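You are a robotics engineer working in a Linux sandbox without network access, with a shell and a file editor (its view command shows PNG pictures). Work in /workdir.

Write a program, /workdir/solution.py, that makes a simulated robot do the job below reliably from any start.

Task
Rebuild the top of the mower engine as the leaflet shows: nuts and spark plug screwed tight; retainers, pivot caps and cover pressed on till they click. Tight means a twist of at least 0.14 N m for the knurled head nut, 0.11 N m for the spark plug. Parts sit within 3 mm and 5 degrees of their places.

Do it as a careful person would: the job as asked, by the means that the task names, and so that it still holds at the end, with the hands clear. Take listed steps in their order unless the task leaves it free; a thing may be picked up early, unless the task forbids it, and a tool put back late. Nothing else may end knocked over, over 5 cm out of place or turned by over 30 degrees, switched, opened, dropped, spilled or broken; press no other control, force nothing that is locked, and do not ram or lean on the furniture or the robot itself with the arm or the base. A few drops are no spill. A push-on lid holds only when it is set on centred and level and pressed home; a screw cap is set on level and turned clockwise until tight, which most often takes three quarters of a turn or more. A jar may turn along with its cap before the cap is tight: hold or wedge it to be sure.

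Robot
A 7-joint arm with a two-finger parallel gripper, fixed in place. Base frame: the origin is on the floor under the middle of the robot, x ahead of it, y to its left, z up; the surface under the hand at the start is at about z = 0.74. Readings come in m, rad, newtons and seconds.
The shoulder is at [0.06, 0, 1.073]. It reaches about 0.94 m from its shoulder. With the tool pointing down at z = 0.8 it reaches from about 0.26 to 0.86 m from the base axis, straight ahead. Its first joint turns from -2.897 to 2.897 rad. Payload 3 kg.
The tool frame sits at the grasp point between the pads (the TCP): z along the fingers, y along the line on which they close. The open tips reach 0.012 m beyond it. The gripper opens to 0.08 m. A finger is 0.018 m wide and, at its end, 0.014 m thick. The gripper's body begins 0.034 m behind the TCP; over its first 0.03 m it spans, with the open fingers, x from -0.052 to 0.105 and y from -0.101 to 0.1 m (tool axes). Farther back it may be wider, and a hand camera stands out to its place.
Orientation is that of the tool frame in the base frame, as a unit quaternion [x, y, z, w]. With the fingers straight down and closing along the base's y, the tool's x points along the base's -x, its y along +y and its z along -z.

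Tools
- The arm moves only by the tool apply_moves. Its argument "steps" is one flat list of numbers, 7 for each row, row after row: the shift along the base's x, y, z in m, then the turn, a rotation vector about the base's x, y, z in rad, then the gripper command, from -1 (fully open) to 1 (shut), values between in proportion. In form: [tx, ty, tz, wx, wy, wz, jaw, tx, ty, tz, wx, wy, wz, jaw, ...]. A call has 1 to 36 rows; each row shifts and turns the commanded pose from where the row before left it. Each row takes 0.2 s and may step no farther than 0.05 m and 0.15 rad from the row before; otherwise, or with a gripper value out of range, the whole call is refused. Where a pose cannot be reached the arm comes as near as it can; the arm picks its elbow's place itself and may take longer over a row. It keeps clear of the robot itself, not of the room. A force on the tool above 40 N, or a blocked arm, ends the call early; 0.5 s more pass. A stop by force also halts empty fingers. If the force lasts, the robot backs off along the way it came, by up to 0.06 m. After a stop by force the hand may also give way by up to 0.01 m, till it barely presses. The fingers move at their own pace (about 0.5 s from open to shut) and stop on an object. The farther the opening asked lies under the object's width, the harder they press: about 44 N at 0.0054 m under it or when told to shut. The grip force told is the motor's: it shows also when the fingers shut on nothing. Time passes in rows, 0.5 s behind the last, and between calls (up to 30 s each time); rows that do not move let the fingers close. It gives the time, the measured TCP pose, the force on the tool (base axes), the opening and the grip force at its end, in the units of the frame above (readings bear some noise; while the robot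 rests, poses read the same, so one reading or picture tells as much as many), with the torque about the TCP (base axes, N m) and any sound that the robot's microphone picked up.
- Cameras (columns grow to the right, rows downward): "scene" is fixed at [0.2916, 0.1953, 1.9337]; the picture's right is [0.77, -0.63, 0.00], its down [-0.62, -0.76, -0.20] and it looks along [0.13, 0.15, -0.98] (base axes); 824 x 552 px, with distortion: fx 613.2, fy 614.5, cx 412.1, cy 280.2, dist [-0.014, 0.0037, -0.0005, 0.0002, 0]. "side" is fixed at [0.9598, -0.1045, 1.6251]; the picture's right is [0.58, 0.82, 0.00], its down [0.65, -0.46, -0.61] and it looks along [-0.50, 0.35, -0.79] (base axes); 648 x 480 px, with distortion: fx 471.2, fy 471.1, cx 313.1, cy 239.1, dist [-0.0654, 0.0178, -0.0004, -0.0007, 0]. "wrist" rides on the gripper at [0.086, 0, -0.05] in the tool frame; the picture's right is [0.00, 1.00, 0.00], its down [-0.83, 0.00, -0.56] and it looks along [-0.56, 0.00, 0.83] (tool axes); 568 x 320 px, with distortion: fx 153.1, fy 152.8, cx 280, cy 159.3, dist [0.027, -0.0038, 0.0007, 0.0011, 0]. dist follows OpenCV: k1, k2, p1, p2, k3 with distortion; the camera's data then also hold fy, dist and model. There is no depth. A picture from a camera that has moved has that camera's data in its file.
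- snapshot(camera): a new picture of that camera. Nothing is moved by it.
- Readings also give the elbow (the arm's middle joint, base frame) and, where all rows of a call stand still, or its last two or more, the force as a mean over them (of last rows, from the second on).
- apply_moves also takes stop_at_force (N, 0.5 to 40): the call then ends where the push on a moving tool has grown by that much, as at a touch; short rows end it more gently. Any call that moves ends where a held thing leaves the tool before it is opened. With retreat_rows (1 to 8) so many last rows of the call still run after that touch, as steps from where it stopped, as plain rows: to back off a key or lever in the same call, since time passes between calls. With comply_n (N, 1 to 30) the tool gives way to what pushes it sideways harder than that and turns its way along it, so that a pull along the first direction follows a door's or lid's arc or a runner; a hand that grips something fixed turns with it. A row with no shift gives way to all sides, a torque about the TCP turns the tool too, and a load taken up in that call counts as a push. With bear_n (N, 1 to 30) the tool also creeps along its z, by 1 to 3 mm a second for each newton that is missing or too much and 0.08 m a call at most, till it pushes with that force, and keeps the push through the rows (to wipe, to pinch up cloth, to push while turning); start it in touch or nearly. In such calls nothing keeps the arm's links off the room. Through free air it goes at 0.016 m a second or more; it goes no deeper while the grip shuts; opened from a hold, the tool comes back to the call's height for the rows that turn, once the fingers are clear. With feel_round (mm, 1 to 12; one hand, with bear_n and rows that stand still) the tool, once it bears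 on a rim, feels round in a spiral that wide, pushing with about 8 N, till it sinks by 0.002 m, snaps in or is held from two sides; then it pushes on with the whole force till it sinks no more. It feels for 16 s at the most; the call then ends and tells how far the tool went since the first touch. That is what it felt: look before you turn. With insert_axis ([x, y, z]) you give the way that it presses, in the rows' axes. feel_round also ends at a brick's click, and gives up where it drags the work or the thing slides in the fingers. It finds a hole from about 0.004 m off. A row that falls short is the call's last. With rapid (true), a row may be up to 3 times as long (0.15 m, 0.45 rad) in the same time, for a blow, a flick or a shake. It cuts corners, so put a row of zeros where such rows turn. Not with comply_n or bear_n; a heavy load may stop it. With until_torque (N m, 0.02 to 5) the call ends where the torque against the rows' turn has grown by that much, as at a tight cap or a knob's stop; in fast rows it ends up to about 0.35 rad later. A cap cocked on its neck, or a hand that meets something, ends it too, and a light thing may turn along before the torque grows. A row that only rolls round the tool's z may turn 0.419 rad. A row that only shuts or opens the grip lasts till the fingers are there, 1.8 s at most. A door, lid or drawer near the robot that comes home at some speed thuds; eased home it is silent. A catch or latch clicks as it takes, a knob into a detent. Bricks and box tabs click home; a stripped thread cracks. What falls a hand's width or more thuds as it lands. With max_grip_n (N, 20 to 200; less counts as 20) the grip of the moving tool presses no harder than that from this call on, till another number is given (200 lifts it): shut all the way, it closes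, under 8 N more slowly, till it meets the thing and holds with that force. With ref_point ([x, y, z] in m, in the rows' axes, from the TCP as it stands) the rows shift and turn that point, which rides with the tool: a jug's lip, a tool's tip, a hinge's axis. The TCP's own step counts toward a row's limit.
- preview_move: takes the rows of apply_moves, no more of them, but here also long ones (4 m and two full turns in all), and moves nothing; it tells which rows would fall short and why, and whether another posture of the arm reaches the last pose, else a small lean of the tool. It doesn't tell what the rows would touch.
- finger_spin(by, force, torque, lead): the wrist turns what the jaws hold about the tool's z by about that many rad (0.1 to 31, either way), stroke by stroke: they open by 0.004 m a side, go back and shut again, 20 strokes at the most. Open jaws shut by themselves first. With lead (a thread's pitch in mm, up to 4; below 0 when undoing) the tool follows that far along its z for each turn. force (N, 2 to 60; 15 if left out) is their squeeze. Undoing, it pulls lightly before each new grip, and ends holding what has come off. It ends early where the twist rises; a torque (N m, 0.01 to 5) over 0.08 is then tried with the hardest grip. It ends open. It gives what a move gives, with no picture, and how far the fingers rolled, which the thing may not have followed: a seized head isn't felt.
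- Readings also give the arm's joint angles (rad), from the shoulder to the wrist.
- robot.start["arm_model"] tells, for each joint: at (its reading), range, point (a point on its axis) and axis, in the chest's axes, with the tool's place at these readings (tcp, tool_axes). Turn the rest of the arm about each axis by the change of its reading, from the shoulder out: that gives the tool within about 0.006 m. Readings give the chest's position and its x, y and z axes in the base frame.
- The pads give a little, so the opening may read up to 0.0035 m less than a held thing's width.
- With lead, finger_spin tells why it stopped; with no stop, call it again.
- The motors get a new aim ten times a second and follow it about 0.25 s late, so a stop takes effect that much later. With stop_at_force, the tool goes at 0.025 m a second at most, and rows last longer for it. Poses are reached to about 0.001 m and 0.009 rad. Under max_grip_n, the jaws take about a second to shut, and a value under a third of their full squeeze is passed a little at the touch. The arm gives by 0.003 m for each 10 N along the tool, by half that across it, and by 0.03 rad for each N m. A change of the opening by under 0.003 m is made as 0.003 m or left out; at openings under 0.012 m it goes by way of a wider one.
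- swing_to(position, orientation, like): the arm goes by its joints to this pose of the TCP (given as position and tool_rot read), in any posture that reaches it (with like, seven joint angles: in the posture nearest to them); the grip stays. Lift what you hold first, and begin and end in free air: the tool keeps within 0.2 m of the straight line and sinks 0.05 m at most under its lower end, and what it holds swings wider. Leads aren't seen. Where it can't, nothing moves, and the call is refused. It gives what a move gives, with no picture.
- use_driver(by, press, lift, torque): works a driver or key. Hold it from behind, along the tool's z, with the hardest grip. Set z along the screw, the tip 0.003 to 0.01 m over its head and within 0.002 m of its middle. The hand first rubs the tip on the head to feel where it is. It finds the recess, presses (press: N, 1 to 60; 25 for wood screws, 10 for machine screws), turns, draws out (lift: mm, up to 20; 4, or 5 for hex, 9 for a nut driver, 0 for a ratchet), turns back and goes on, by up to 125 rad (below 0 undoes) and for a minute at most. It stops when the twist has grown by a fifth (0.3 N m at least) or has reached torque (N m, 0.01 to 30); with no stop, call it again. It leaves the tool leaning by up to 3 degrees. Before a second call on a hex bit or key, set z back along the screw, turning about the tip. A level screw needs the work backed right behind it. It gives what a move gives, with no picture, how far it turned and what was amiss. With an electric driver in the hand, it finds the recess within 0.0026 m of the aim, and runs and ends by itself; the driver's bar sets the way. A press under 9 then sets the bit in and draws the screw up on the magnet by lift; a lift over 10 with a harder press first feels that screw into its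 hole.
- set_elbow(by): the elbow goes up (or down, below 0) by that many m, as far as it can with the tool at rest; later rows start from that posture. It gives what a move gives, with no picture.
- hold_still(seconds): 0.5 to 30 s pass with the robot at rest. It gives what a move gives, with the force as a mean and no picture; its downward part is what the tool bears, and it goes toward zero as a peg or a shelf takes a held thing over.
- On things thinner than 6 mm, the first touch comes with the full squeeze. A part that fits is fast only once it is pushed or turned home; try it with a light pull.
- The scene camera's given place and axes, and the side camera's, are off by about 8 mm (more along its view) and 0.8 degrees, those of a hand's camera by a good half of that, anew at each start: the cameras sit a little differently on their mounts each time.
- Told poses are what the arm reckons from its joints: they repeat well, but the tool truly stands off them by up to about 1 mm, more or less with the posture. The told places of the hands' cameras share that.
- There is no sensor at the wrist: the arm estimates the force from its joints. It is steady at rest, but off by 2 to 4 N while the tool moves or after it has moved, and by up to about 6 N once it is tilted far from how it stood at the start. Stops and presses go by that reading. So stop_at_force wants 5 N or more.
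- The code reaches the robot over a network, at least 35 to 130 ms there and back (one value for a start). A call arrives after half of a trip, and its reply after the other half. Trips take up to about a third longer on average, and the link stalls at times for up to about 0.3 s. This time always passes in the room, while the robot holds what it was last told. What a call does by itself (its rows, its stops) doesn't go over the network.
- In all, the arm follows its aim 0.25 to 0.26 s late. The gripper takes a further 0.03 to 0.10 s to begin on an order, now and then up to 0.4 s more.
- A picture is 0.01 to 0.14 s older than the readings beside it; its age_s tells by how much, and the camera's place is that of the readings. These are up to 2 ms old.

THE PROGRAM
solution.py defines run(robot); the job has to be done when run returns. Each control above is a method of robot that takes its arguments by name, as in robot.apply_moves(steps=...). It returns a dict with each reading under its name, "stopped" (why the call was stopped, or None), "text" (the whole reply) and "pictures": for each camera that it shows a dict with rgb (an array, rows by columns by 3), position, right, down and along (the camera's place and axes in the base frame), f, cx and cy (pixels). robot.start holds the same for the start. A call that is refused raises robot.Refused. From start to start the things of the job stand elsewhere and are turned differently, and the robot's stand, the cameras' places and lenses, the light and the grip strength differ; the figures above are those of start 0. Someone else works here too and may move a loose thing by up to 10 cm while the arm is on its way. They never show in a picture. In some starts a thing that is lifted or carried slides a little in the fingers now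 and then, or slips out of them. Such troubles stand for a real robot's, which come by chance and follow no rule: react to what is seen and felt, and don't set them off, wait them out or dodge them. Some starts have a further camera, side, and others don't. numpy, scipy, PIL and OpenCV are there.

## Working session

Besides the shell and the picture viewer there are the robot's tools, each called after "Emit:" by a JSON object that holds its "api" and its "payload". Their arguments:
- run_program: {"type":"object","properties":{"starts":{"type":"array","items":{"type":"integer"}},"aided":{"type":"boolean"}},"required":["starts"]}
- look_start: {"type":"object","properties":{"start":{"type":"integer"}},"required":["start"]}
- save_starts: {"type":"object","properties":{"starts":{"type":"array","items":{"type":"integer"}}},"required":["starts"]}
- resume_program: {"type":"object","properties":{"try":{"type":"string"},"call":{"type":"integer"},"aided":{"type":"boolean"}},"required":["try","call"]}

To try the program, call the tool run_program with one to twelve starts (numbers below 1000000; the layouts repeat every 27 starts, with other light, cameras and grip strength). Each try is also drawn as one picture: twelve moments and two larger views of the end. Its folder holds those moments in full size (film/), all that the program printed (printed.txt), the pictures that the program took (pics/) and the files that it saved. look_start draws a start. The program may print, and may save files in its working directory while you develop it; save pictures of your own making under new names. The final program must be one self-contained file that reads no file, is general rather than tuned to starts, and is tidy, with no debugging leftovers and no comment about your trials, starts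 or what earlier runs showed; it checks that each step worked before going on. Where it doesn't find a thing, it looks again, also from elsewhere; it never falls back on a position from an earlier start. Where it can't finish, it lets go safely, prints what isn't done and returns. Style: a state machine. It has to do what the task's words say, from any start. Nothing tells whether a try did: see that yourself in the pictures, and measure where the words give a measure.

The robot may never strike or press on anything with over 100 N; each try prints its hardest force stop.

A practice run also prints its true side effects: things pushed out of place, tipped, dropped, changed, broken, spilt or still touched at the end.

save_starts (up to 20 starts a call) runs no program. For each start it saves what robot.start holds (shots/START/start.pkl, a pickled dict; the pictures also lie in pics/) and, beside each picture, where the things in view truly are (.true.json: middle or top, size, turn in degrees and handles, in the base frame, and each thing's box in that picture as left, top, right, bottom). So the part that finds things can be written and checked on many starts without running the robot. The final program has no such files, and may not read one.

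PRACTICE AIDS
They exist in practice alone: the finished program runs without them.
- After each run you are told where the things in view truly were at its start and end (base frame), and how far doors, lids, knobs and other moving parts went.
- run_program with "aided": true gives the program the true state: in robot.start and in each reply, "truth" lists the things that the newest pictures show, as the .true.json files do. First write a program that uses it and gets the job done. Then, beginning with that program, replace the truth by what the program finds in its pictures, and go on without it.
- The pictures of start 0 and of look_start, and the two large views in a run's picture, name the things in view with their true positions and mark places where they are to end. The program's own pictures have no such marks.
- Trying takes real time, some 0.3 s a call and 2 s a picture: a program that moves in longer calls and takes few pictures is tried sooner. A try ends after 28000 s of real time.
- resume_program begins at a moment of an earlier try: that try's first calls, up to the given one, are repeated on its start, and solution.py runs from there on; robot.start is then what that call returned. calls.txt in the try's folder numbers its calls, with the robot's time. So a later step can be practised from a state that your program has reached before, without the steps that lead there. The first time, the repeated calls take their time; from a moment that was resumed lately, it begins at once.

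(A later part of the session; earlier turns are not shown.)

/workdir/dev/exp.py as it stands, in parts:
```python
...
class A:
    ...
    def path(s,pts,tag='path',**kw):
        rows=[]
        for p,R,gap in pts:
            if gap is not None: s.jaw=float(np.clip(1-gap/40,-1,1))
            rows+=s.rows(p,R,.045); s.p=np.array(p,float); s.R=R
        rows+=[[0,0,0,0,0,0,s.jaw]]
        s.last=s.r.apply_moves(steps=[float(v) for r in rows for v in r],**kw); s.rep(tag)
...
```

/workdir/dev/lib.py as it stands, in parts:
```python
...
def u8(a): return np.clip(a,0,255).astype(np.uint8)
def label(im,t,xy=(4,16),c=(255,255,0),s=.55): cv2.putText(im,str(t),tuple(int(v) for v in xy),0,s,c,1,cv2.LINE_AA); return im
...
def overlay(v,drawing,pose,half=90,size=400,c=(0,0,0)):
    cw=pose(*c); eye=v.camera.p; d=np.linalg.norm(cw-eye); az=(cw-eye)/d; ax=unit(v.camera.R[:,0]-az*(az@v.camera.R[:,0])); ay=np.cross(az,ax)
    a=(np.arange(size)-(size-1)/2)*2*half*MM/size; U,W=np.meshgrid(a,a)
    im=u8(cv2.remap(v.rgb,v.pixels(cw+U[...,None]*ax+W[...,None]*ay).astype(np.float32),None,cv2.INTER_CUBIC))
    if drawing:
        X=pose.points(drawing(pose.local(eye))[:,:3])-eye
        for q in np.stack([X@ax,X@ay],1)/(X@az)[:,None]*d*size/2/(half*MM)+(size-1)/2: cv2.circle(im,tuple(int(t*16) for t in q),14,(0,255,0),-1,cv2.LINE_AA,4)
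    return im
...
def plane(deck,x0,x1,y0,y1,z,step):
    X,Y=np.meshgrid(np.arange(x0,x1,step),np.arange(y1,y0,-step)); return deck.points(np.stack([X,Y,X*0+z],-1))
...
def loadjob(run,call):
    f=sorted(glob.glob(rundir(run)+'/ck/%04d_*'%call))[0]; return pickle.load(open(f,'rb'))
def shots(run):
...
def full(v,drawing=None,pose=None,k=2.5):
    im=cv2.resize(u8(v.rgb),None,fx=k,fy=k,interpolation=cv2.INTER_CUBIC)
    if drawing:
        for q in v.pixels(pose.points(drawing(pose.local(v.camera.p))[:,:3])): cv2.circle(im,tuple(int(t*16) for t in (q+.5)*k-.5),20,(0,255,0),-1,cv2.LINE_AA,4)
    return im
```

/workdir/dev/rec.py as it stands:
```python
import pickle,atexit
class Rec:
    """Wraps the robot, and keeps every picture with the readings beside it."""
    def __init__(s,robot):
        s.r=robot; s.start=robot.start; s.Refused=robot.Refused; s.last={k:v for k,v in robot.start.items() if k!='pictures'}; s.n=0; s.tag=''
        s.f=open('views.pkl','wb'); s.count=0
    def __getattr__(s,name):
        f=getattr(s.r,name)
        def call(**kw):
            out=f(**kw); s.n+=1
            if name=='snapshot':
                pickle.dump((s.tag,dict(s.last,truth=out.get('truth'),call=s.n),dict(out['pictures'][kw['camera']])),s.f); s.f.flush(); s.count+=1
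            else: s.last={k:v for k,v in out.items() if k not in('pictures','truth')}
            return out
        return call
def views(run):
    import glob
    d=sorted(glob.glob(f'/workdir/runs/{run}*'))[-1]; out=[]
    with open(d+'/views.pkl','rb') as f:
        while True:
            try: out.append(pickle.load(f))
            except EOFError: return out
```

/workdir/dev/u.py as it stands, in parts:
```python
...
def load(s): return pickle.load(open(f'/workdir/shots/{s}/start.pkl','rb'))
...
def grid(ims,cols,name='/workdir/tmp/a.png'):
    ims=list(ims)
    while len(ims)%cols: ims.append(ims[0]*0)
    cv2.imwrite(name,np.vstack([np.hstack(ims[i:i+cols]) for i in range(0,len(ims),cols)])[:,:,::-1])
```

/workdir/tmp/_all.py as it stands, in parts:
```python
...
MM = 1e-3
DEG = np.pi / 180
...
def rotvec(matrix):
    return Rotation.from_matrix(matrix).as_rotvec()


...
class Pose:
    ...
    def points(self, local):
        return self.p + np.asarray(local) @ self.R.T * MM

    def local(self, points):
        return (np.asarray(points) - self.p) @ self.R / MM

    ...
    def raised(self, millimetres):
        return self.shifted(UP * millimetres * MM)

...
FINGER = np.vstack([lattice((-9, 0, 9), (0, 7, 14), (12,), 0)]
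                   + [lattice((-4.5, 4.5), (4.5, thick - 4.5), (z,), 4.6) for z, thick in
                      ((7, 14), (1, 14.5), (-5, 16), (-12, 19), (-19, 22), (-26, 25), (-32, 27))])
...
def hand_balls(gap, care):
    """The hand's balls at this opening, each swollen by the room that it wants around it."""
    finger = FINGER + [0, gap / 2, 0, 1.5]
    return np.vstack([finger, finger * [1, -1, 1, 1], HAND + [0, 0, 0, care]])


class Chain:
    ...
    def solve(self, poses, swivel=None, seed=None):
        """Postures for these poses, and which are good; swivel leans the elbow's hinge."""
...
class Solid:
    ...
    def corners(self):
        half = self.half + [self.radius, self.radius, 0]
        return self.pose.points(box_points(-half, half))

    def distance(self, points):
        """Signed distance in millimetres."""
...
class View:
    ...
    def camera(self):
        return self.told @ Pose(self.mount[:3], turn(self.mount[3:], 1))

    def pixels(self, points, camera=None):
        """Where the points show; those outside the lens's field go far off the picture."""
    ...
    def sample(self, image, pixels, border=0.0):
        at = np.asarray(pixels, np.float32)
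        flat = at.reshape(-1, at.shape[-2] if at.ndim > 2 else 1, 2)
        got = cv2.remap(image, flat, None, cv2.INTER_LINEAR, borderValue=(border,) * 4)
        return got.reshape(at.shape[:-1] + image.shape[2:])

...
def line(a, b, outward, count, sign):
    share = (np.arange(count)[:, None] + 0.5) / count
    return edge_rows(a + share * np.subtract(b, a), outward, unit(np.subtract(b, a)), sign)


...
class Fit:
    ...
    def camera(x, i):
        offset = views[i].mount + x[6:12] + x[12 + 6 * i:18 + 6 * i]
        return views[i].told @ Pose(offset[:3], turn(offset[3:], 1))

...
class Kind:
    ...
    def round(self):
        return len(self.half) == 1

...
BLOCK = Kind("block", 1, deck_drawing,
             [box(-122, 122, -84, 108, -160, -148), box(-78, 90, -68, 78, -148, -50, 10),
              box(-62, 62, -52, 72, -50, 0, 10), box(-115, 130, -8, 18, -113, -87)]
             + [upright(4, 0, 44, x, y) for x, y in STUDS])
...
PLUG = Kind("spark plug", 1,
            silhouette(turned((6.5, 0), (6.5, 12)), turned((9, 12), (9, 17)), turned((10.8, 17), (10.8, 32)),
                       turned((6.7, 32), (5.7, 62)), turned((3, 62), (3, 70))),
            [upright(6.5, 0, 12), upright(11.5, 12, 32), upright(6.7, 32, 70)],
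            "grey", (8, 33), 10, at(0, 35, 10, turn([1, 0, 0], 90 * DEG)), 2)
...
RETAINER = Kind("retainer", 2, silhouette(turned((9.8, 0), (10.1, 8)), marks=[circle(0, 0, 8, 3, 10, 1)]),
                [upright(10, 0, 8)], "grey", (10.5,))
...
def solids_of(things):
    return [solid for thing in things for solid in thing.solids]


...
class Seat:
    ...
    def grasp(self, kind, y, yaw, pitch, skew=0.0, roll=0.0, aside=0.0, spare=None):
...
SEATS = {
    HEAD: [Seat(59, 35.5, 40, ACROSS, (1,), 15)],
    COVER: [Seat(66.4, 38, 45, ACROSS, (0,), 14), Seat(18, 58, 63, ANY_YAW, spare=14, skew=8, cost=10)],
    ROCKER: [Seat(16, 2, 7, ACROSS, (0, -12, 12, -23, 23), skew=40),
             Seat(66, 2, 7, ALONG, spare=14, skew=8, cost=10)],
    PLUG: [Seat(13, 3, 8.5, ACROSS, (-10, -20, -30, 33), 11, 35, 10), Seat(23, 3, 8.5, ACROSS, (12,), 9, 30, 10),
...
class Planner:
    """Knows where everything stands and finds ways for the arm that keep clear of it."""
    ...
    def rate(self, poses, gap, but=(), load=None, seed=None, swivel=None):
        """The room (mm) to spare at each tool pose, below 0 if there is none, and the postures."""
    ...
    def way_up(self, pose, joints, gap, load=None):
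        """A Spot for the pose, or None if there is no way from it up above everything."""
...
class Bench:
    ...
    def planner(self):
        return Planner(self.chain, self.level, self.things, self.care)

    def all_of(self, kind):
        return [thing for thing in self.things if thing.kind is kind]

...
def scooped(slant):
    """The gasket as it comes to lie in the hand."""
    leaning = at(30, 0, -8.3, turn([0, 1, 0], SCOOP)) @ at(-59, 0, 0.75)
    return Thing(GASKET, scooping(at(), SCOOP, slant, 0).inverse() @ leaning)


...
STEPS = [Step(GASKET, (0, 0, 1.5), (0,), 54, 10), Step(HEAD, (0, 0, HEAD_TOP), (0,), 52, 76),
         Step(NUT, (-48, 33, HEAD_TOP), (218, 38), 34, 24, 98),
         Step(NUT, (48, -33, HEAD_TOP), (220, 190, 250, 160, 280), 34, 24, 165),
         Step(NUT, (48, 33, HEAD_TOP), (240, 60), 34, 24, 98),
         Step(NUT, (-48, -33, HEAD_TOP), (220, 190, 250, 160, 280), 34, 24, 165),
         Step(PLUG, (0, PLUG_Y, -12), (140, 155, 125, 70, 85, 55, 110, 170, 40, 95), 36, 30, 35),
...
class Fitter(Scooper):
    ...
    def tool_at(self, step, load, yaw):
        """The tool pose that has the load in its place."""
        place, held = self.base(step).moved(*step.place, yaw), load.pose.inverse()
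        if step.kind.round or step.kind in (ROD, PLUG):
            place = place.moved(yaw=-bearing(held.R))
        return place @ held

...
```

```bash
cd /workdir; cat src/b_kin.py; cat dev/lib.py
```

```text
# ------------------------------------------------------------------------------------------------
# The arm's shape and its joints
# ------------------------------------------------------------------------------------------------

def lattice(xs, ys, zs, radius):
    return np.array([(x, y, z, radius) for x in xs for y in ys for z in zs], float)


# Balls (x, y, z, radius) in the tool frame. FINGER is the +y finger with the jaws shut.
FINGER = np.vstack([lattice((-9, 0, 9), (0, 7, 14), (12,), 0)]
                   + [lattice((-4.5, 4.5), (4.5, thick - 4.5), (z,), 4.6) for z, thick in
                      ((7, 14), (1, 14.5), (-5, 16), (-12, 19), (-19, 22), (-26, 25), (-32, 27))])
HAND = np.vstack([lattice(np.linspace(-22, 22, 5), np.linspace(-100, 100, 21), (-35,), 1),
                  lattice((-14, 14), np.linspace(-88, 88, 9), (-52, -76), 16),
                  lattice((0,), np.linspace(-70, 70, 7), (-98,), 33),
                  lattice((-42,), (-12, 0, 12), (-50, -65, -80), 12),
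                  lattice((-52,), (-22, 0, 22), (-40,), 0),
                  lattice((93,), (0,), (-61,), 24), lattice((45, 70), (-8, 8), (-72, -95), 20),
                  lattice((0,), (0,), (-140, -175, -210, -245), 49)])
# Balls along the forearm (toward the wrist, along the wrist's hinge, radius) from the wrist.
FOREARM = np.array([(-384, 0, 62), (-340, 0, 60), (-300, 0, 58), (-260, 0, 58), (-220, 8, 56),
                    (-185, 35, 46), (-150, 68, 38), (-115, 82, 38), (-80, 86, 40), (-45, 84, 46),
                    (0, 74, 56), (0, 35, 52), (0, -5, 54)], float)


def hand_balls(gap, care):
    """The hand's balls at this opening, each swollen by the room that it wants around it."""
    finger = FINGER + [0, gap / 2, 0, 1.5]
    return np.vstack([finger, finger * [1, -1, 1, 1], HAND + [0, 0, 0, care]])


class Chain:
    """Forward and inverse kinematics from the robot's own description, for many poses at once."""

    JOINT_ROOM = np.array([0.1, 0.1, 0.1, 0.1, 0.1, 0.1, 0.2])
    MOST_EFFORT = 5000      # solutions that a search for one move may ask for

    def __init__(self, start):
        model = start["arm_model"]
        chest = Pose(start["chest position"], np.transpose(start["chest axes"]))
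        self.at = np.array(model["at"])
        self.low, self.high = np.transpose(model["range"])
        self.point = chest.points(np.array(model["point"]) / MM)
        self.axis = unit(np.array(model["axis"]) @ chest.R.T)
        self.tool = chest @ Pose(model["tcp"], Rotation.from_matrix(
            np.transpose(model["tool_axes"])).as_matrix())
        self.shoulder = self.point[1]
        self.effort = 0
        self.cross = np.array([np.cross(np.eye(3), a) for a in self.axis])

    def azimuth(self, p):
        return np.arctan2(p[..., 1] - self.shoulder[1], p[..., 0] - self.shoulder[0])

    def radius(self, p):
        return np.linalg.norm((p - self.shoulder)[..., :2], axis=-1)

    def forward(self, q):
        """Tool places, tool axes, joint points and joint axes for the postures q."""
        R, t = np.tile(np.eye(3), (len(q), 1, 1)), np.zeros((len(q), 3))
        points, axes = [], []
        for point, axis, K, angle in zip(self.point, self.axis, self.cross, (q - self.at).T):
            points.append(R @ point + t)
            axes.append(R @ axis)
            angle = angle[:, None, None]
            R = R @ (np.eye(3) + np.sin(angle) * K + (1 - np.cos(angle)) * (K @ K))
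            t = points[-1] - R @ point
        return R @ self.tool.p + t, R @ self.tool.R, np.stack(points, 1), np.stack(axes, 1)

    def guess(self, p, R):
        """A plain elbow-up posture near each pose, with the last joint inside its range."""
        azimuth = self.azimuth(p - 0.2 * R[:, :, 2])
        q = np.tile([0.0, 0.4, 0.0, 1.8, 0.0, 0.94, 0.0], (len(p), 1))
        q[:, 0] = azimuth
        ahead = self.forward(q)[1]
        roll = np.arctan2(np.sum(R[:, :, 0] * ahead[:, :, 1] - R[:, :, 1] * ahead[:, :, 0], 1),
                          np.sum(R[:, :, 0] * ahead[:, :, 0] + R[:, :, 1] * ahead[:, :, 1], 1))
        middle = (self.low[6] + self.high[6]) / 2
        q[:, 6] = middle + wrap(roll - middle)
        return q

    def solve(self, poses, swivel=None, seed=None):
        """Postures for these poses, and which are good; swivel leans the elbow's hinge."""
        self.effort += 1
        if self.effort % self.MOST_EFFORT == 0:
            raise Trouble("no way for the arm was found")
        p, R = np.array([pose.p for pose in poses]), np.array([pose.R for pose in poses])
        q = self.guess(p, R) if seed is None else seed
        if swivel is None:
            swivel = self.forward(q)[3][:, 3, 2]
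        for _ in range(40):
            at, axes_now, points, axes = self.forward(q)
            error = np.c_[p - at, 0.3 * rotvec(R @ axes_now.transpose(0, 2, 1)),
                          0.1 * (swivel - axes[:, 3, 2])]
            if abs(error).max() < 2e-5:
                break
            lean = np.cross(axes, axes[:, 3:4])[:, :, 2:] * (np.arange(7) < 3)[:, None]
            J = np.concatenate([np.cross(axes, at[:, None] - points), 0.3 * axes, 0.1 * lean], 2)
            step = np.linalg.solve(J @ J.transpose(0, 2, 1) + 1e-4 * np.eye(7),
                                   J @ error[:, :, None])[:, :, 0]
            step /= np.maximum(1, abs(step).max(1, keepdims=True) / 0.4)
            q = np.clip(q + step, self.low + self.JOINT_ROOM, self.high - self.JOINT_ROOM)
        return q, (abs(error[:, :6]).max(1) < 5e-4) & (q[:, 3] > 0.62)

    def arm_balls(self, q):
        """Centres (posture, ball, 3) and radii of balls that cover the forearm and the wrist."""
        _, _, points, axes = self.forward(q)
        wrist, along, hinge = points[:, 5, None], axes[:, 4, None], axes[:, 5, None]
        centres = wrist + (FOREARM[:, :1] * along + FOREARM[:, 1:2] * hinge) * MM
        elbow = points[:, 3, None] + np.array([[-55], [55]]) * axes[:, 3, None] * MM
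        return np.concatenate([centres, elbow], 1), np.r_[FOREARM[:, 2], 62, 62]


# ------------------------------------------------------------------------------------------------
# Obstacles
# ------------------------------------------------------------------------------------------------

def box_points(low, high):
    return np.array(list(itertools.product(*zip(low, high))), float)


class Solid:
    """A box between two corners in a pose's frame, swollen sideways by a radius."""

    def __init__(self, pose, low, high, radius=0.0):
        low, high = np.array(low, float), np.array(high, float)
        self.pose = Pose(pose(*(low + high) / 2), pose.R)
        self.half, self.radius = (high - low) / 2, radius
        self.reach = np.linalg.norm(self.half) + radius

    def corners(self):
        half = self.half + [self.radius, self.radius, 0]
        return self.pose.points(box_points(-half, half))

    def distance(self, points):
        """Signed distance in millimetres."""
        d = abs(self.pose.local(points)) - self.half
        side = (np.hypot(np.maximum(d[..., 0], 0), np.maximum(d[..., 1], 0))
                + np.minimum(np.maximum(d[..., 0], d[..., 1]), 0) - self.radius)
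        return (np.hypot(np.maximum(side, 0), np.maximum(d[..., 2], 0))
                + np.minimum(np.maximum(side, d[..., 2]), 0))


def room(solids, centres, radii, enough=40.0):
    """Least free space (mm, at most enough) between each set of balls and the solids."""
    least = np.full(len(centres), enough)
    low, high = centres.min((0, 1)), centres.max((0, 1))
    for solid in solids:
        nearest = np.clip(solid.pose.p, low, high)
        if np.linalg.norm(nearest - solid.pose.p) / MM < solid.reach + radii.max() + enough:
            least = np.minimum(least, (solid.distance(centres) - radii).min(1))
    return least


import glob,os,sys,pickle
sys.path.insert(0,'/workdir/dev')
_src=''.join(open(f).read() for f in sorted(glob.glob('/workdir/src/*.py')))
open('/workdir/tmp/_all.py','w').write(_src)
exec(compile(_src,'/workdir/tmp/_all.py','exec'))
from u import load,truth,grid
def handof(r): return Pose(r['position'],Rotation.from_quat(r['tool_rot']).as_matrix())
def u8(a): return np.clip(a,0,255).astype(np.uint8)
def label(im,t,xy=(4,16),c=(255,255,0),s=.55): cv2.putText(im,str(t),tuple(int(v) for v in xy),0,s,c,1,cv2.LINE_AA); return im
from rec import views as rawviews
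def getviews(run,tag=None,mount=None):
    return [View(p,mount,handof(r),r['finger_gap']*1000) for t,r,p in rawviews(run) if tag is None or t==tag]
def overlay(v,drawing,pose,half=90,size=400,c=(0,0,0)):
    cw=pose(*c); eye=v.camera.p; d=np.linalg.norm(cw-eye); az=(cw-eye)/d; ax=unit(v.camera.R[:,0]-az*(az@v.camera.R[:,0])); ay=np.cross(az,ax)
    a=(np.arange(size)-(size-1)/2)*2*half*MM/size; U,W=np.meshgrid(a,a)
    im=u8(cv2.remap(v.rgb,v.pixels(cw+U[...,None]*ax+W[...,None]*ay).astype(np.float32),None,cv2.INTER_CUBIC))
    if drawing:
        X=pose.points(drawing(pose.local(eye))[:,:3])-eye
        for q in np.stack([X@ax,X@ay],1)/(X@az)[:,None]*d*size/2/(half*MM)+(size-1)/2: cv2.circle(im,tuple(int(t*16) for t in q),14,(0,255,0),-1,cv2.LINE_AA,4)
    return im
SURVEY={}
for _d in sorted(glob.glob('/workdir/runs/03[789]_*')+glob.glob('/workdir/runs/040_*')):
    _s=int(_d.split('start')[1])
    if _s not in (30,40,41): SURVEY[_s%27]=os.path.basename(_d)
def alltruth(L):
    T={}
    for s in (L,L+27):
        if os.path.exists(f'/workdir/shots/{s}'):
            for t in truth(s): T[(t['name'],tuple(np.round(t['centre'],2)))]=t
    return list(T.values())
def calib(L):
    p,R,m=pickle.load(open('/workdir/tmp/cal.pkl','rb'))[L]; return Pose(p,R),m
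def survey(L,tags=('survey','over')):
    deck,m=calib(L); return deck,[v for t in tags for v in getviews(SURVEY[L],t,m)]
def plane(deck,x0,x1,y0,y1,z,step):
    X,Y=np.meshgrid(np.arange(x0,x1,step),np.arange(y1,y0,-step)); return deck.points(np.stack([X,Y,X*0+z],-1))
def things(L):
    K={k.name:k for k in (BLOCK,LEAFLET,HOLDER)+LOOSE}
    return [Thing(K[n],Pose(p,R)) for n,p,R in pickle.load(open(f'/workdir/tmp/things{L}.pkl','rb'))]
import devkit
devkit.G=globals(); note=devkit.note; checkpoint=lambda job:None
KINDS={k.name:k for k in list(globals().values()) if isinstance(k,Kind)}
def rundir(run): return sorted(glob.glob(f'/workdir/runs/{run}*'))[-1]
def loadjob(run,call):
    f=sorted(glob.glob(rundir(run)+'/ck/%04d_*'%call))[0]; return pickle.load(open(f,'rb'))
def shots(run):
    out=[]
    for t,r,p in rawviews(run):
        c=r['ctx']; v=View(p,c and c['mount'],handof(r),r['finger_gap']*1000); v.tag=t; v.call=r['call']; v.truth=r['truth']
        if c:
            v.deck=c['deck'] and Pose(*c['deck']); v.load=c['load'] and Thing(KINDS[c['load'][0]],Pose(*c['load'][1:])); v.step=STEPS[-c['step']] if c['step'] else None
            v.things=[Thing(KINDS[n],Pose(a,b)) for n,a,b,m in c['things']]; v.mounted=[t for t,e in zip(v.things,c['things']) if e[3]]
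        out.append(v)
    return out
def full(v,drawing=None,pose=None,k=2.5):
    im=cv2.resize(u8(v.rgb),None,fx=k,fy=k,interpolation=cv2.INTER_CUBIC)
    if drawing:
        for q in v.pixels(pose.points(drawing(pose.local(v.camera.p))[:,:3])): cv2.circle(im,tuple(int(t*16) for t in (q+.5)*k-.5),20,(0,255,0),-1,cv2.LINE_AA,4)
    return im
```

```bash
cd /workdir; cat > tmp/v1.py <<'E'
import sys; sys.path.insert(0,'/workdir/dev')
from lib import *
V=shots('050_start6'); ims=[]
for i in (20,23,26,39,43,49,55,59,63,66,69,76):
    v=V[i]; pose=v.hand@v.load.pose
    c={'push rod':(0,0,70),'spark plug':(0,0,30)}.get(v.load.kind.name,(0,0,5))
    ims.append(label(overlay(v,v.load.kind.drawing,pose,{'push rod':80,'gasket':90,'head':90}.get(v.load.kind.name,45),330,c),f'{i} {v.load.kind.name}'))
V=shots('050_start3')
for i in (52,53,54):
    v=V[i]; t=[t for t in v.things if t.kind is RETAINER and t not in v.mounted][0]
    ims.append(label(overlay(v,RETAINER.drawing,t.pose,45,330,(0,0,5)),f'{i}'))
grid(ims,5)
E
python tmp/v1.py
```

```text
(no output)
```

View /workdir/tmp/a.png

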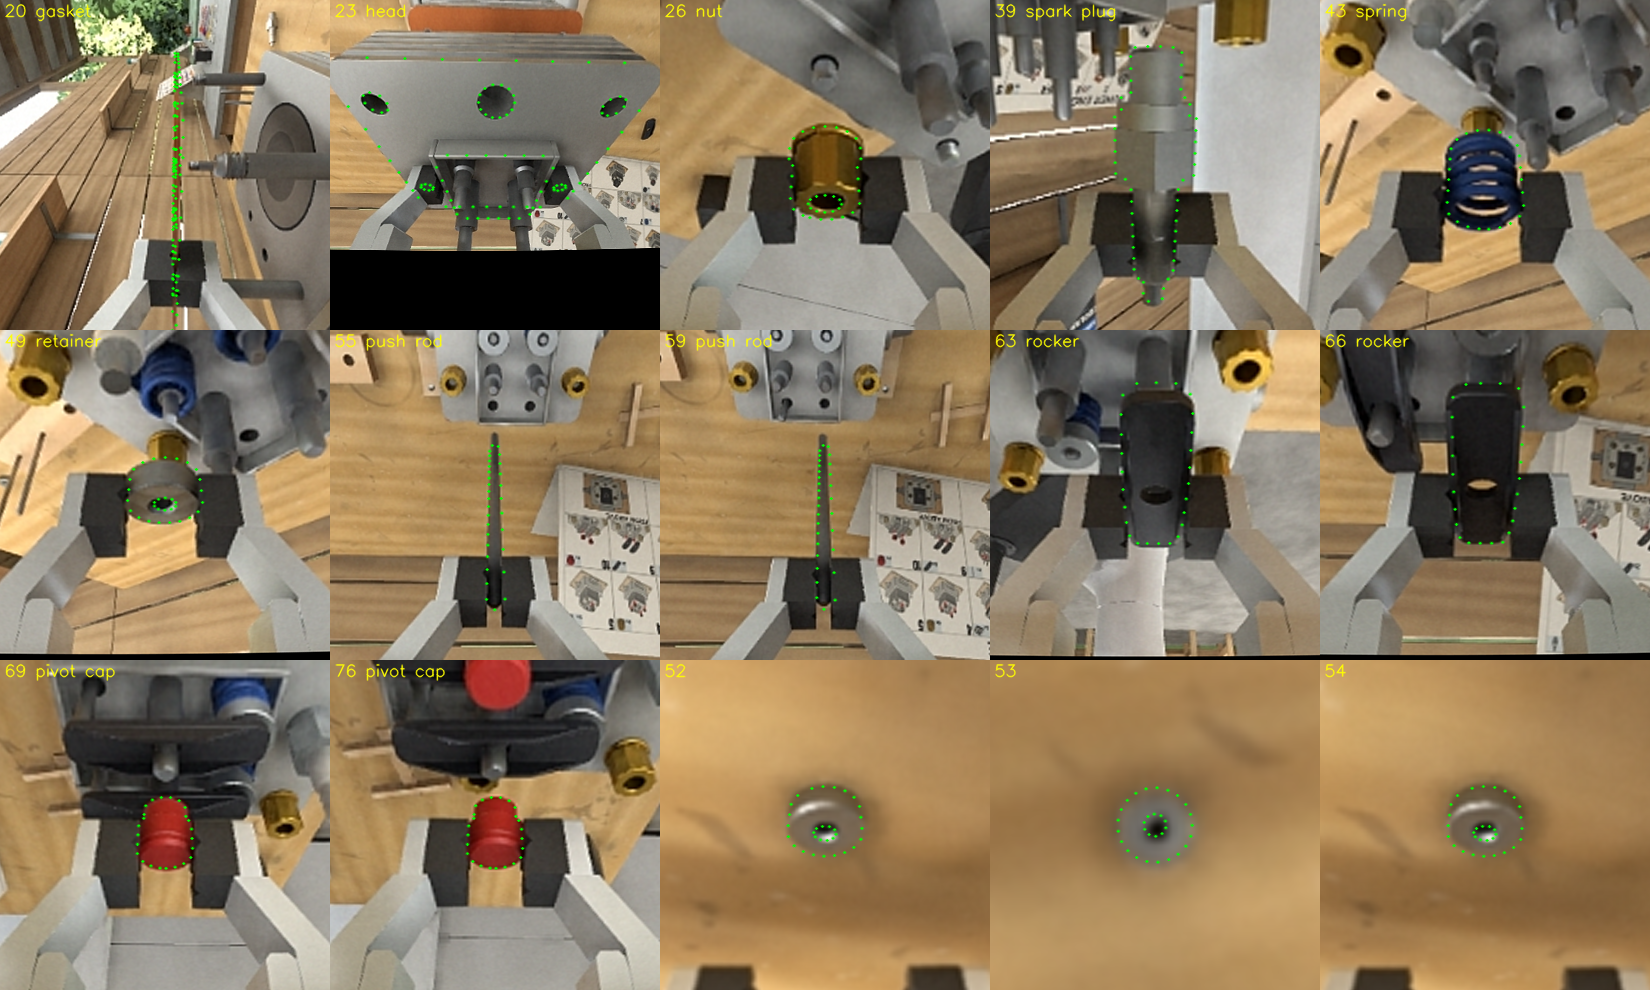

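```bash
cd /workdir; ls runs/050_start5/ck | tail -8; cat > tmp/v2.py <<'E'
import sys; sys.path.insert(0,'/workdir/dev')
from lib import *
import time
job=loadjob('050_start0',91); step=STEPS[0]
print(job.load.pose.p*1e3, rotvec(scooped(15*DEG).pose.R.T@job.load.pose.R)/DEG, scooped(15*DEG).pose.p*1e3)
for load in (scooped(15*DEG),job.load):
  top=job.tool_at(step,load,0).raised(step.lift)
  for sw in Planner.SWIVELS:
    sp,q=job.planner.rate([top],1.0,(),load,swivel=sw); print(sw,sp.round(1),q.round(2), job.planner.rate([top],1.0,job.all_of(BLOCK),load,swivel=sw)[0], sp[0]>0 and job.planner.way_up(top,q[0],1.0,load) is not None)
  print(job.deck.local(top.p), job.deck.R.T@top.R[:,2])
V=shots('050_start5'); v=V[-1]
for t in v.truth:
    if 'plug' in t['name']: print(v.deck.local(t['centre']),t)
for t in v.things:
    if t.kind is PLUG: print(v.deck.local(t.pose.p),v.deck.local(t.pose(z=70)))
ims=[full(V[-1],k=1.5),full(V[-2],k=1.5)]
V=shots('050_start6'); ims+=[full(V[k],k=1.5) for k in (71,72,73,74)]
grid(ims,2)
E
python tmp/v2.py
```

```text
0167_RECOVER.pkl
0169_PREPARE.pkl
0171_RECOVER.pkl
0173_SURVEY.pkl
0201_PREPARE.pkl
0205_RECOVER.pkl
0207_PREPARE.pkl
0209_FINISH.pkl
[31.27300565 -0.75251253 54.76052238] [-4.29716899e-04 -2.33029743e-03  3.39165387e+00] [25.18840097 -0.75       55.36735913]
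0.0 [4.2] [[ 1.23  0.63 -0.    1.85 -1.43  1.68  0.92]] [40.] True
0.45 [4.2] [[ 0.65  0.78  0.7   1.85 -1.75  2.03  0.92]] [40.] True
-0.45 [4.2] [[ 1.82  0.77 -0.7   1.87 -1.1   1.35  0.84]] [40.] True
0.8 [4.2] [[ 0.33  1.09  1.12  1.88 -2.14  2.35  0.8 ]] [40.] False
-0.8 [4.2] [[ 2.15  1.1  -1.12  1.92 -0.7   1.06  0.64]] [40.] False
[-60.    10.    54.75] [ 9.65925826e-01  2.58819045e-01 -1.45713674e-16]
0.0 [-2.6] [[ 1.22  0.68 -0.    1.76 -1.39  1.72  0.89]] [40.] False
0.45 [-2.6] [[ 0.69  0.81  0.67  1.76 -1.72  2.05  0.89]] [40.] False
-0.45 [-2.6] [[ 1.77  0.81 -0.67  1.79 -1.05  1.4   0.8 ]] [40.] False
0.8 [-2.6] [[ 0.38  1.11  1.1   1.79 -2.12  2.37  0.78]] [40.] False
-0.8 [-2.6] [[ 2.09  1.12 -1.09  1.83 -0.65  1.14  0.6 ]] [40.] False
[-59.93325152  19.61440674  54.75008094] [ 9.79545948e-01  2.01220611e-01 -3.78484039e-05]
[ -28.20588553  -97.26002569 -150.5       ] {'name': 'spark plug', 'centre': [0.59, -0.073, 0.75], 'size': [0.023, 0.02, 0.07], 'yaw': 178.0, 'tilt': 90, 'foot_top_z': [0.74, 0.76]}
[   6.59763136  -96.90959127 -150.        ] [ -63.40204854  -96.69789611 -150.        ]
```

View /workdir/tmp/a.png

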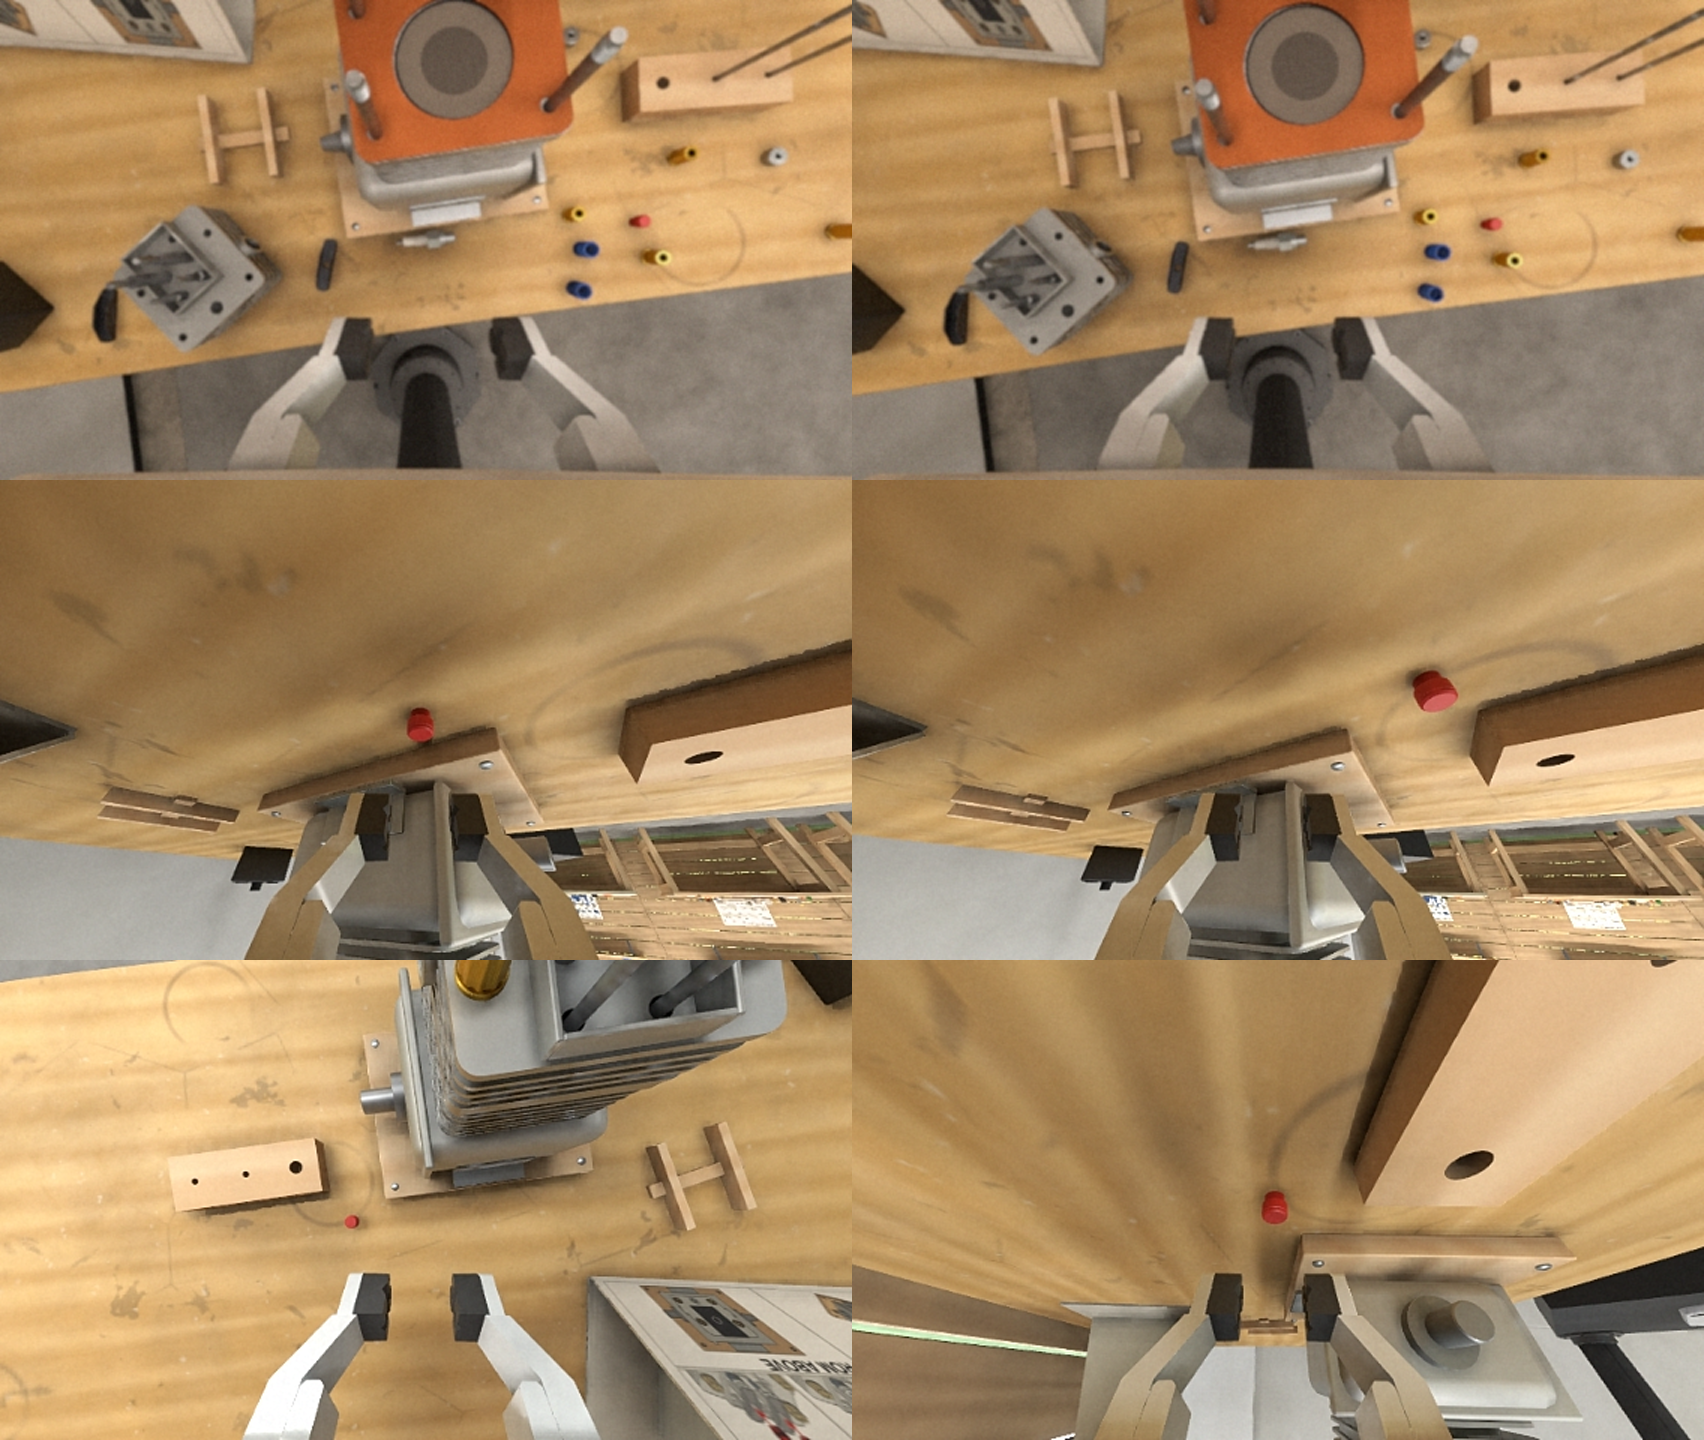

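```bash
cd /workdir; cat > tmp/v3.py <<'E'
import sys; sys.path.insert(0,'/workdir/dev')
from lib import *
job=loadjob('050_start5',207); plug,=job.all_of(PLUG)
seat=SEATS[PLUG][2]
pl=Planner(job.chain,job.level,job.fixed+job.mounted,0.0)
for yaw in (0,180,90,270):
  pass
print(job.deck.local(plug.pose.p), seat.yaws)
for yaw in seat.yaws:
  for pitch in (-60,-55,-50,-45,-40,20,24,28,32,36):
    g=seat.grasp(PLUG,0,yaw*DEG,pitch*DEG)
    if g is None: print(yaw,pitch,None); continue
    tool=plug.pose@g.tool; balls=hand_balls(80,0); c=tool.points(balls[:,:3])
    d=np.min([s.distance(c) for s in solids_of(job.all_of(BLOCK))],0)-balls[:,3]; k=d.argmin()
    h=(c[:,2]-job.level)/MM-balls[:,3]; m=len(FINGER)*2
    print(yaw,pitch,'block %.1f'%d[k],balls[k],job.deck.local(c[k]).round(),'table hand %.1f'%h[m:].min(),'ik',job.chain.solve([tool],0.0)[1], job.chain.solve([tool],0.0)[0].round(2))
V=shots('050_start5'); ims=[]
def boxes(v,th):
    im=full(v,k=2)
    for s in th.solids:
        P=(v.pixels(s.corners())+.5)*2
        for a in range(8):
            for b in (1,2,4):
                if a^b>a: cv2.line(im,tuple(P[a].astype(int).tolist()),tuple(P[a^b].astype(int).tolist()),(0,255,0),1,cv2.LINE_AA)
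    return im
W=shots('050_start6')
grid([boxes(V[-1],job.all_of(BLOCK)[0])]+[boxes(W[k],[t for t in W[k].things if t.kind is BLOCK][0]) for k in (34,71,74)],2)
E
python tmp/v3.py
```

```text
[   6.59763136  -96.90959127 -150.        ] (0, 180)
0 -60 block 7.0 [  9.  -54.   12.    1.5] [ -82.  -90. -142.] table hand -9.2 ik [False] [[-0.28  0.81  0.    2.65 -0.25 -0.48 -3.23]]
0 -55 block 5.7 [  9.  -54.   12.    1.5] [ -82.  -89. -143.] table hand -3.4 ik [False] [[-0.26  0.8   0.    2.6  -0.23 -0.48 -3.21]]
0 -50 block 4.4 [ 93.   0. -61.  24.] [-28. -91. -33.] table hand 2.5 ik [False] [[-0.24  0.78  0.    2.56 -0.21 -0.48 -3.2 ]]
0 -45 block -4.1 [ 93.   0. -61.  24.] [-28. -80. -34.] table hand 8.4 ik [False] [[-0.23  0.75  0.    2.52 -0.21 -0.48 -3.18]]
0 -40 block -10.4 [ 93.   0. -61.  24.] [-28. -70. -37.] table hand 14.2 ik [False] [[-0.22  0.73  0.    2.49 -0.21 -0.48 -3.17]]
0 20 block -68.1 [ 70.   8. -72.  20.] [ -20.   -5. -100.] table hand 17.9 ik [ True] [[-0.12  0.66 -0.    1.95 -0.06  0.87 -3.23]]
0 24 block -63.2 [ 45.   8. -72.  20.] [-20. -25. -96.] table hand 10.5 ik [ True] [[-0.12  0.7  -0.    1.88 -0.06  0.98 -3.22]]
0 28 block -68.6 [   0.    0. -140.   49.] [-28. -29. -20.] table hand 3.0 ik [ True] [[-0.12  0.73 -0.    1.81 -0.06  1.08 -3.22]]
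0 32 block -73.3 [   0.    0. -140.   49.] [-28. -19. -24.] table hand -4.6 ik [ True] [[-0.11  0.77 -0.    1.74 -0.07  1.19 -3.22]]
0 36 block -69.3 [   0.    0. -140.   49.] [-28. -10. -30.] table hand -12.3 ik [ True] [[-0.11  0.82 -0.    1.66 -0.07  1.29 -3.22]]
180 -60 block -78.2 [  0. -70. -98.  33.] [ 42.  -4. -95.] table hand -9.2 ik [ True] [[-0.1   1.21 -0.    1.03 -0.09  1.95 -0.08]]
180 -55 block -70.5 [  0. -70. -98.  33.] [ 42.  -9. -88.] table hand -3.4 ik [ True] [[-0.1   1.1  -0.    1.2  -0.09  1.8  -0.08]]
180 -50 block -68.1 [   0.    0. -175.   49.] [-28.  44. -31.] table hand 2.5 ik [ True] [[-0.1   1.02 -0.    1.34 -0.08  1.66 -0.08]]
180 -45 block -68.4 [   0.    0. -175.   49.] [-28.  33. -19.] table hand 8.4 ik [ True] [[-0.11  0.94 -0.    1.46 -0.08  1.52 -0.07]]
180 -40 block -63.2 [   0.    0. -140.   49.] [-28.  -2. -36.] table hand 14.2 ik [ True] [[-0.11  0.87 -0.    1.57 -0.07  1.39 -0.07]]
180 20 block -5.5 [-52.  22. -40.   0.] [-50. -63. -88.] table hand 17.9 ik [ True] [[-0.23  0.6   0.    2.39 -0.42 -0.2   0.19]]
180 24 block -0.8 [-52.  22. -40.   0.] [-50. -67. -86.] table hand 10.5 ik [ True] [[-0.22  0.62  0.    2.42 -0.29 -0.31  0.08]]
180 28 block 0.1 [-9.  54.  12.   1.5] [ -82.  -86. -150.] table hand 3.0 ik [ True] [[-0.21  0.64 -0.    2.44 -0.24 -0.43  0.03]]
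180 32 block 0.5 [-9.  54.  12.   1.5] [ -82.  -86. -148.] table hand -4.6 ik [False] [[-0.21  0.67  0.    2.45 -0.22 -0.48  0.01]]
180 36 block 1.1 [-9.  54.  12.   1.5] [ -82.  -87. -147.] table hand -12.3 ik [False] [[-0.22  0.7   0.    2.47 -0.21 -0.48 -0.01]]
```

View /workdir/tmp/a.png

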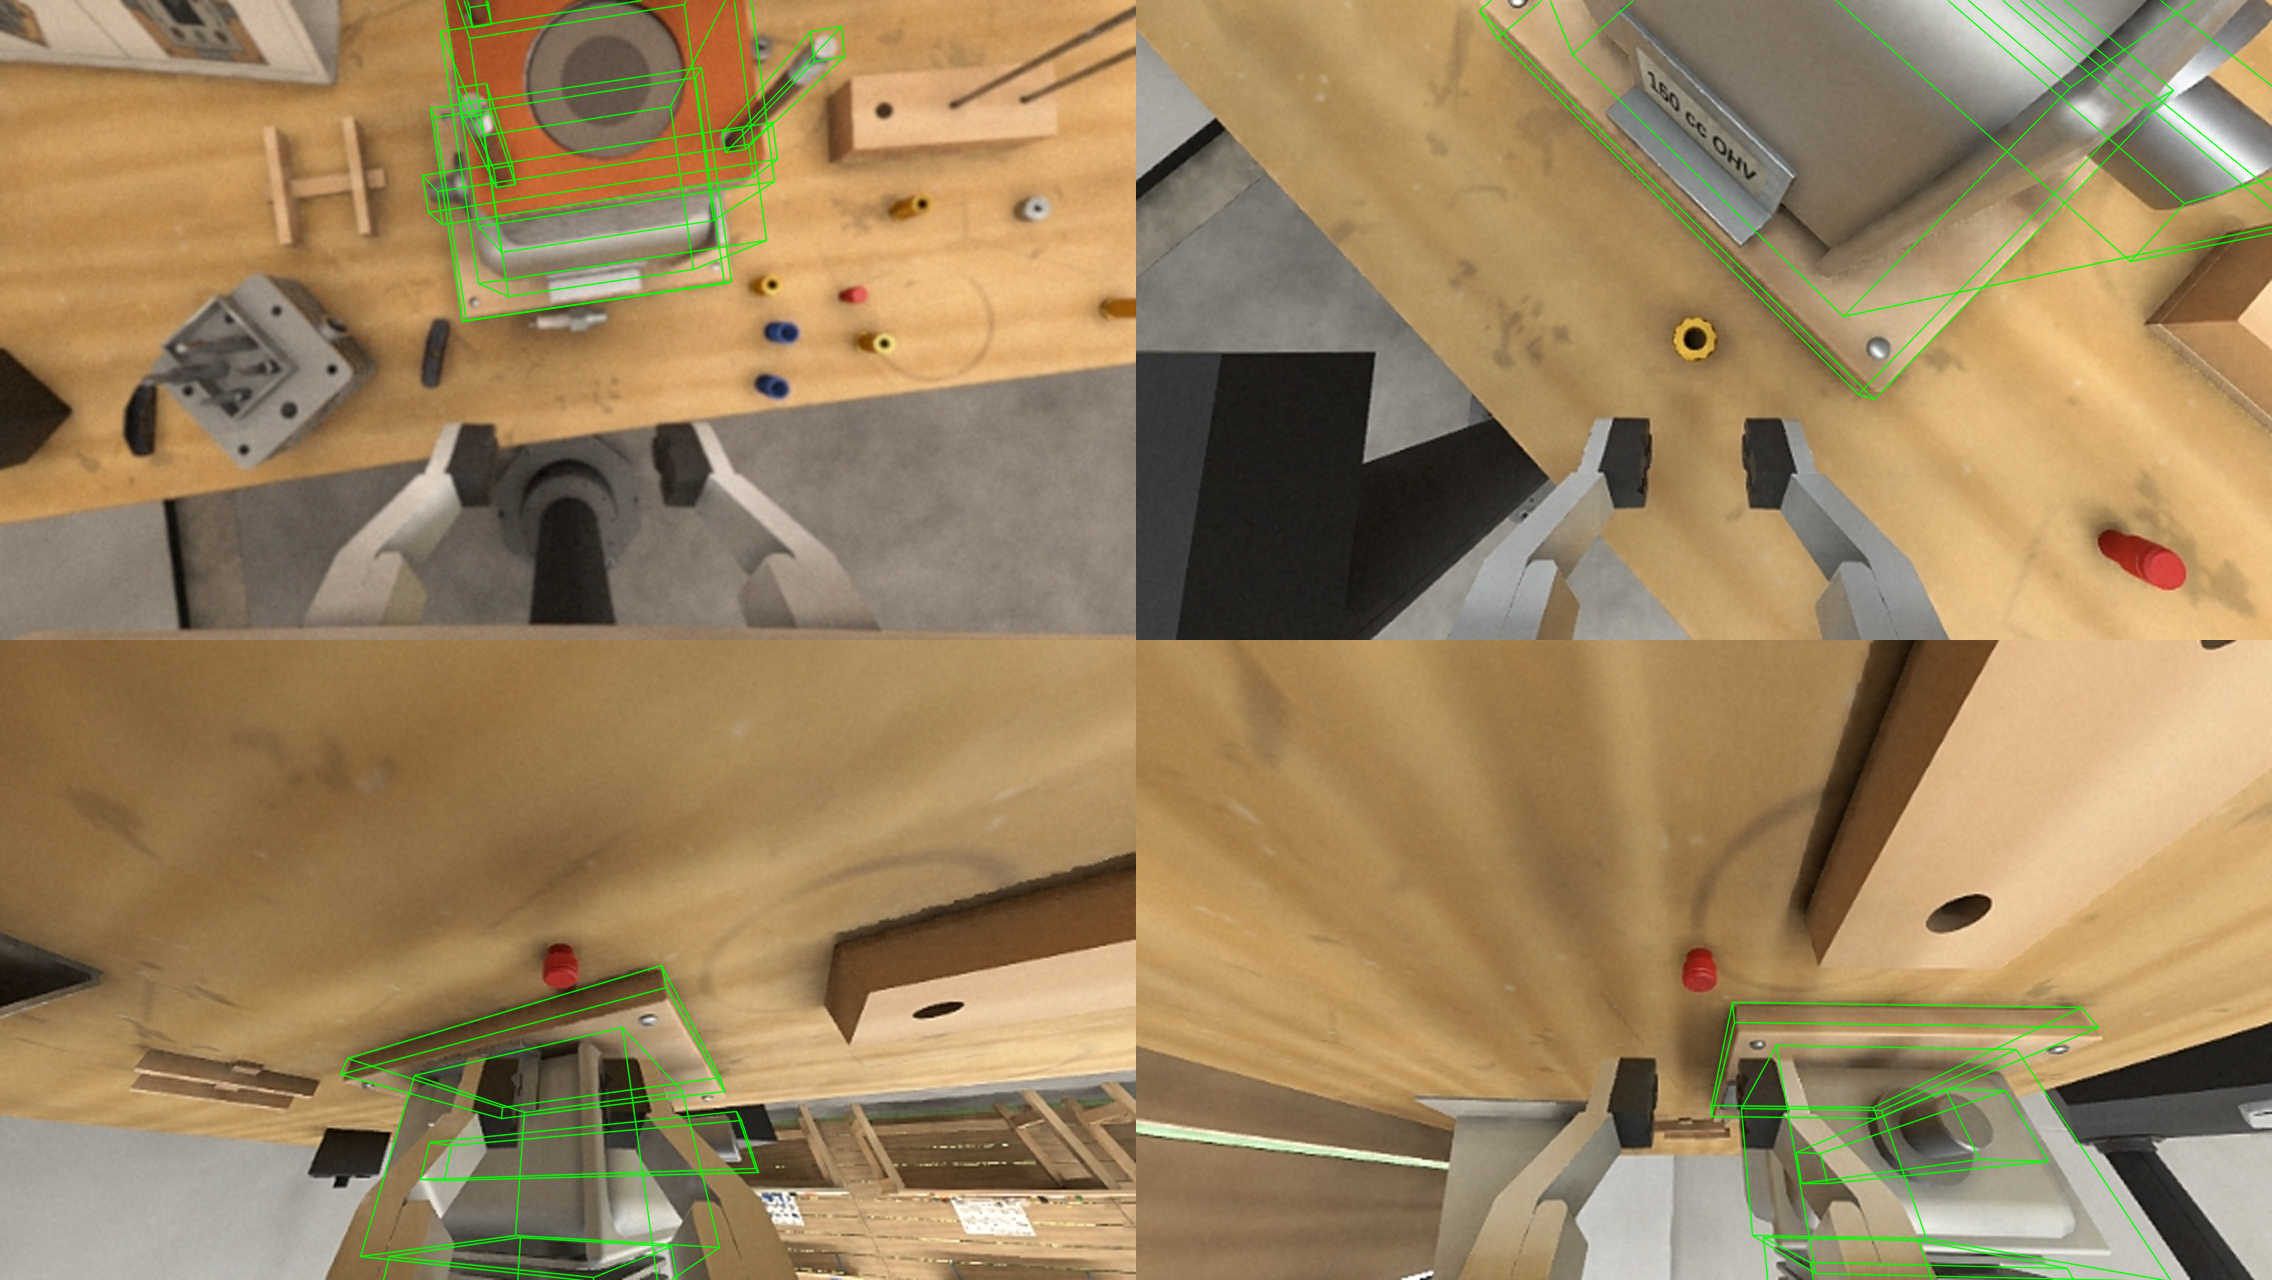

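```bash
cd /workdir; cat > tmp/v4.py <<'E'
import sys; sys.path.insert(0,'/workdir/dev')
from lib import *
W=shots('050_start6')
def top(v,x0,x1,y0,y1,z,step=.25):
    P=plane(v.deck,x0,x1,y0,y1,z,step); im=u8(v.sample(v.rgb,v.pixels(P)))
    for x in range(int(x0//10*10),x1,10): cv2.line(im,(int((x-x0)/step),0),(int((x-x0)/step),8),(0,255,0)); label(im,x,((x-x0)/step-8,20),s=.33)
    for y in range(int(y0//10*10),y1,10): cv2.line(im,(0,int((y1-y)/step)),(im.shape[1],int((y1-y)/step)),(0,255,0)) if y%20==0 else 0; label(im,y,(2,(y1-y)/step),s=.35)
    return im
print([W[k].deck.local(W[k].camera.p).round() for k in (34,71,74)])
grid([top(W[34],-60,130,-100,-20,-148),top(W[71],-60,130,40,120,-148),top(W[74],-60,130,40,120,-148),top(W[73],-60,130,40,120,-148)],2)
E
python tmp/v4.py
```

```text
[array([  55., -122.,  -19.]), array([138., 232., -74.]), array([274., 130., -74.])]
```

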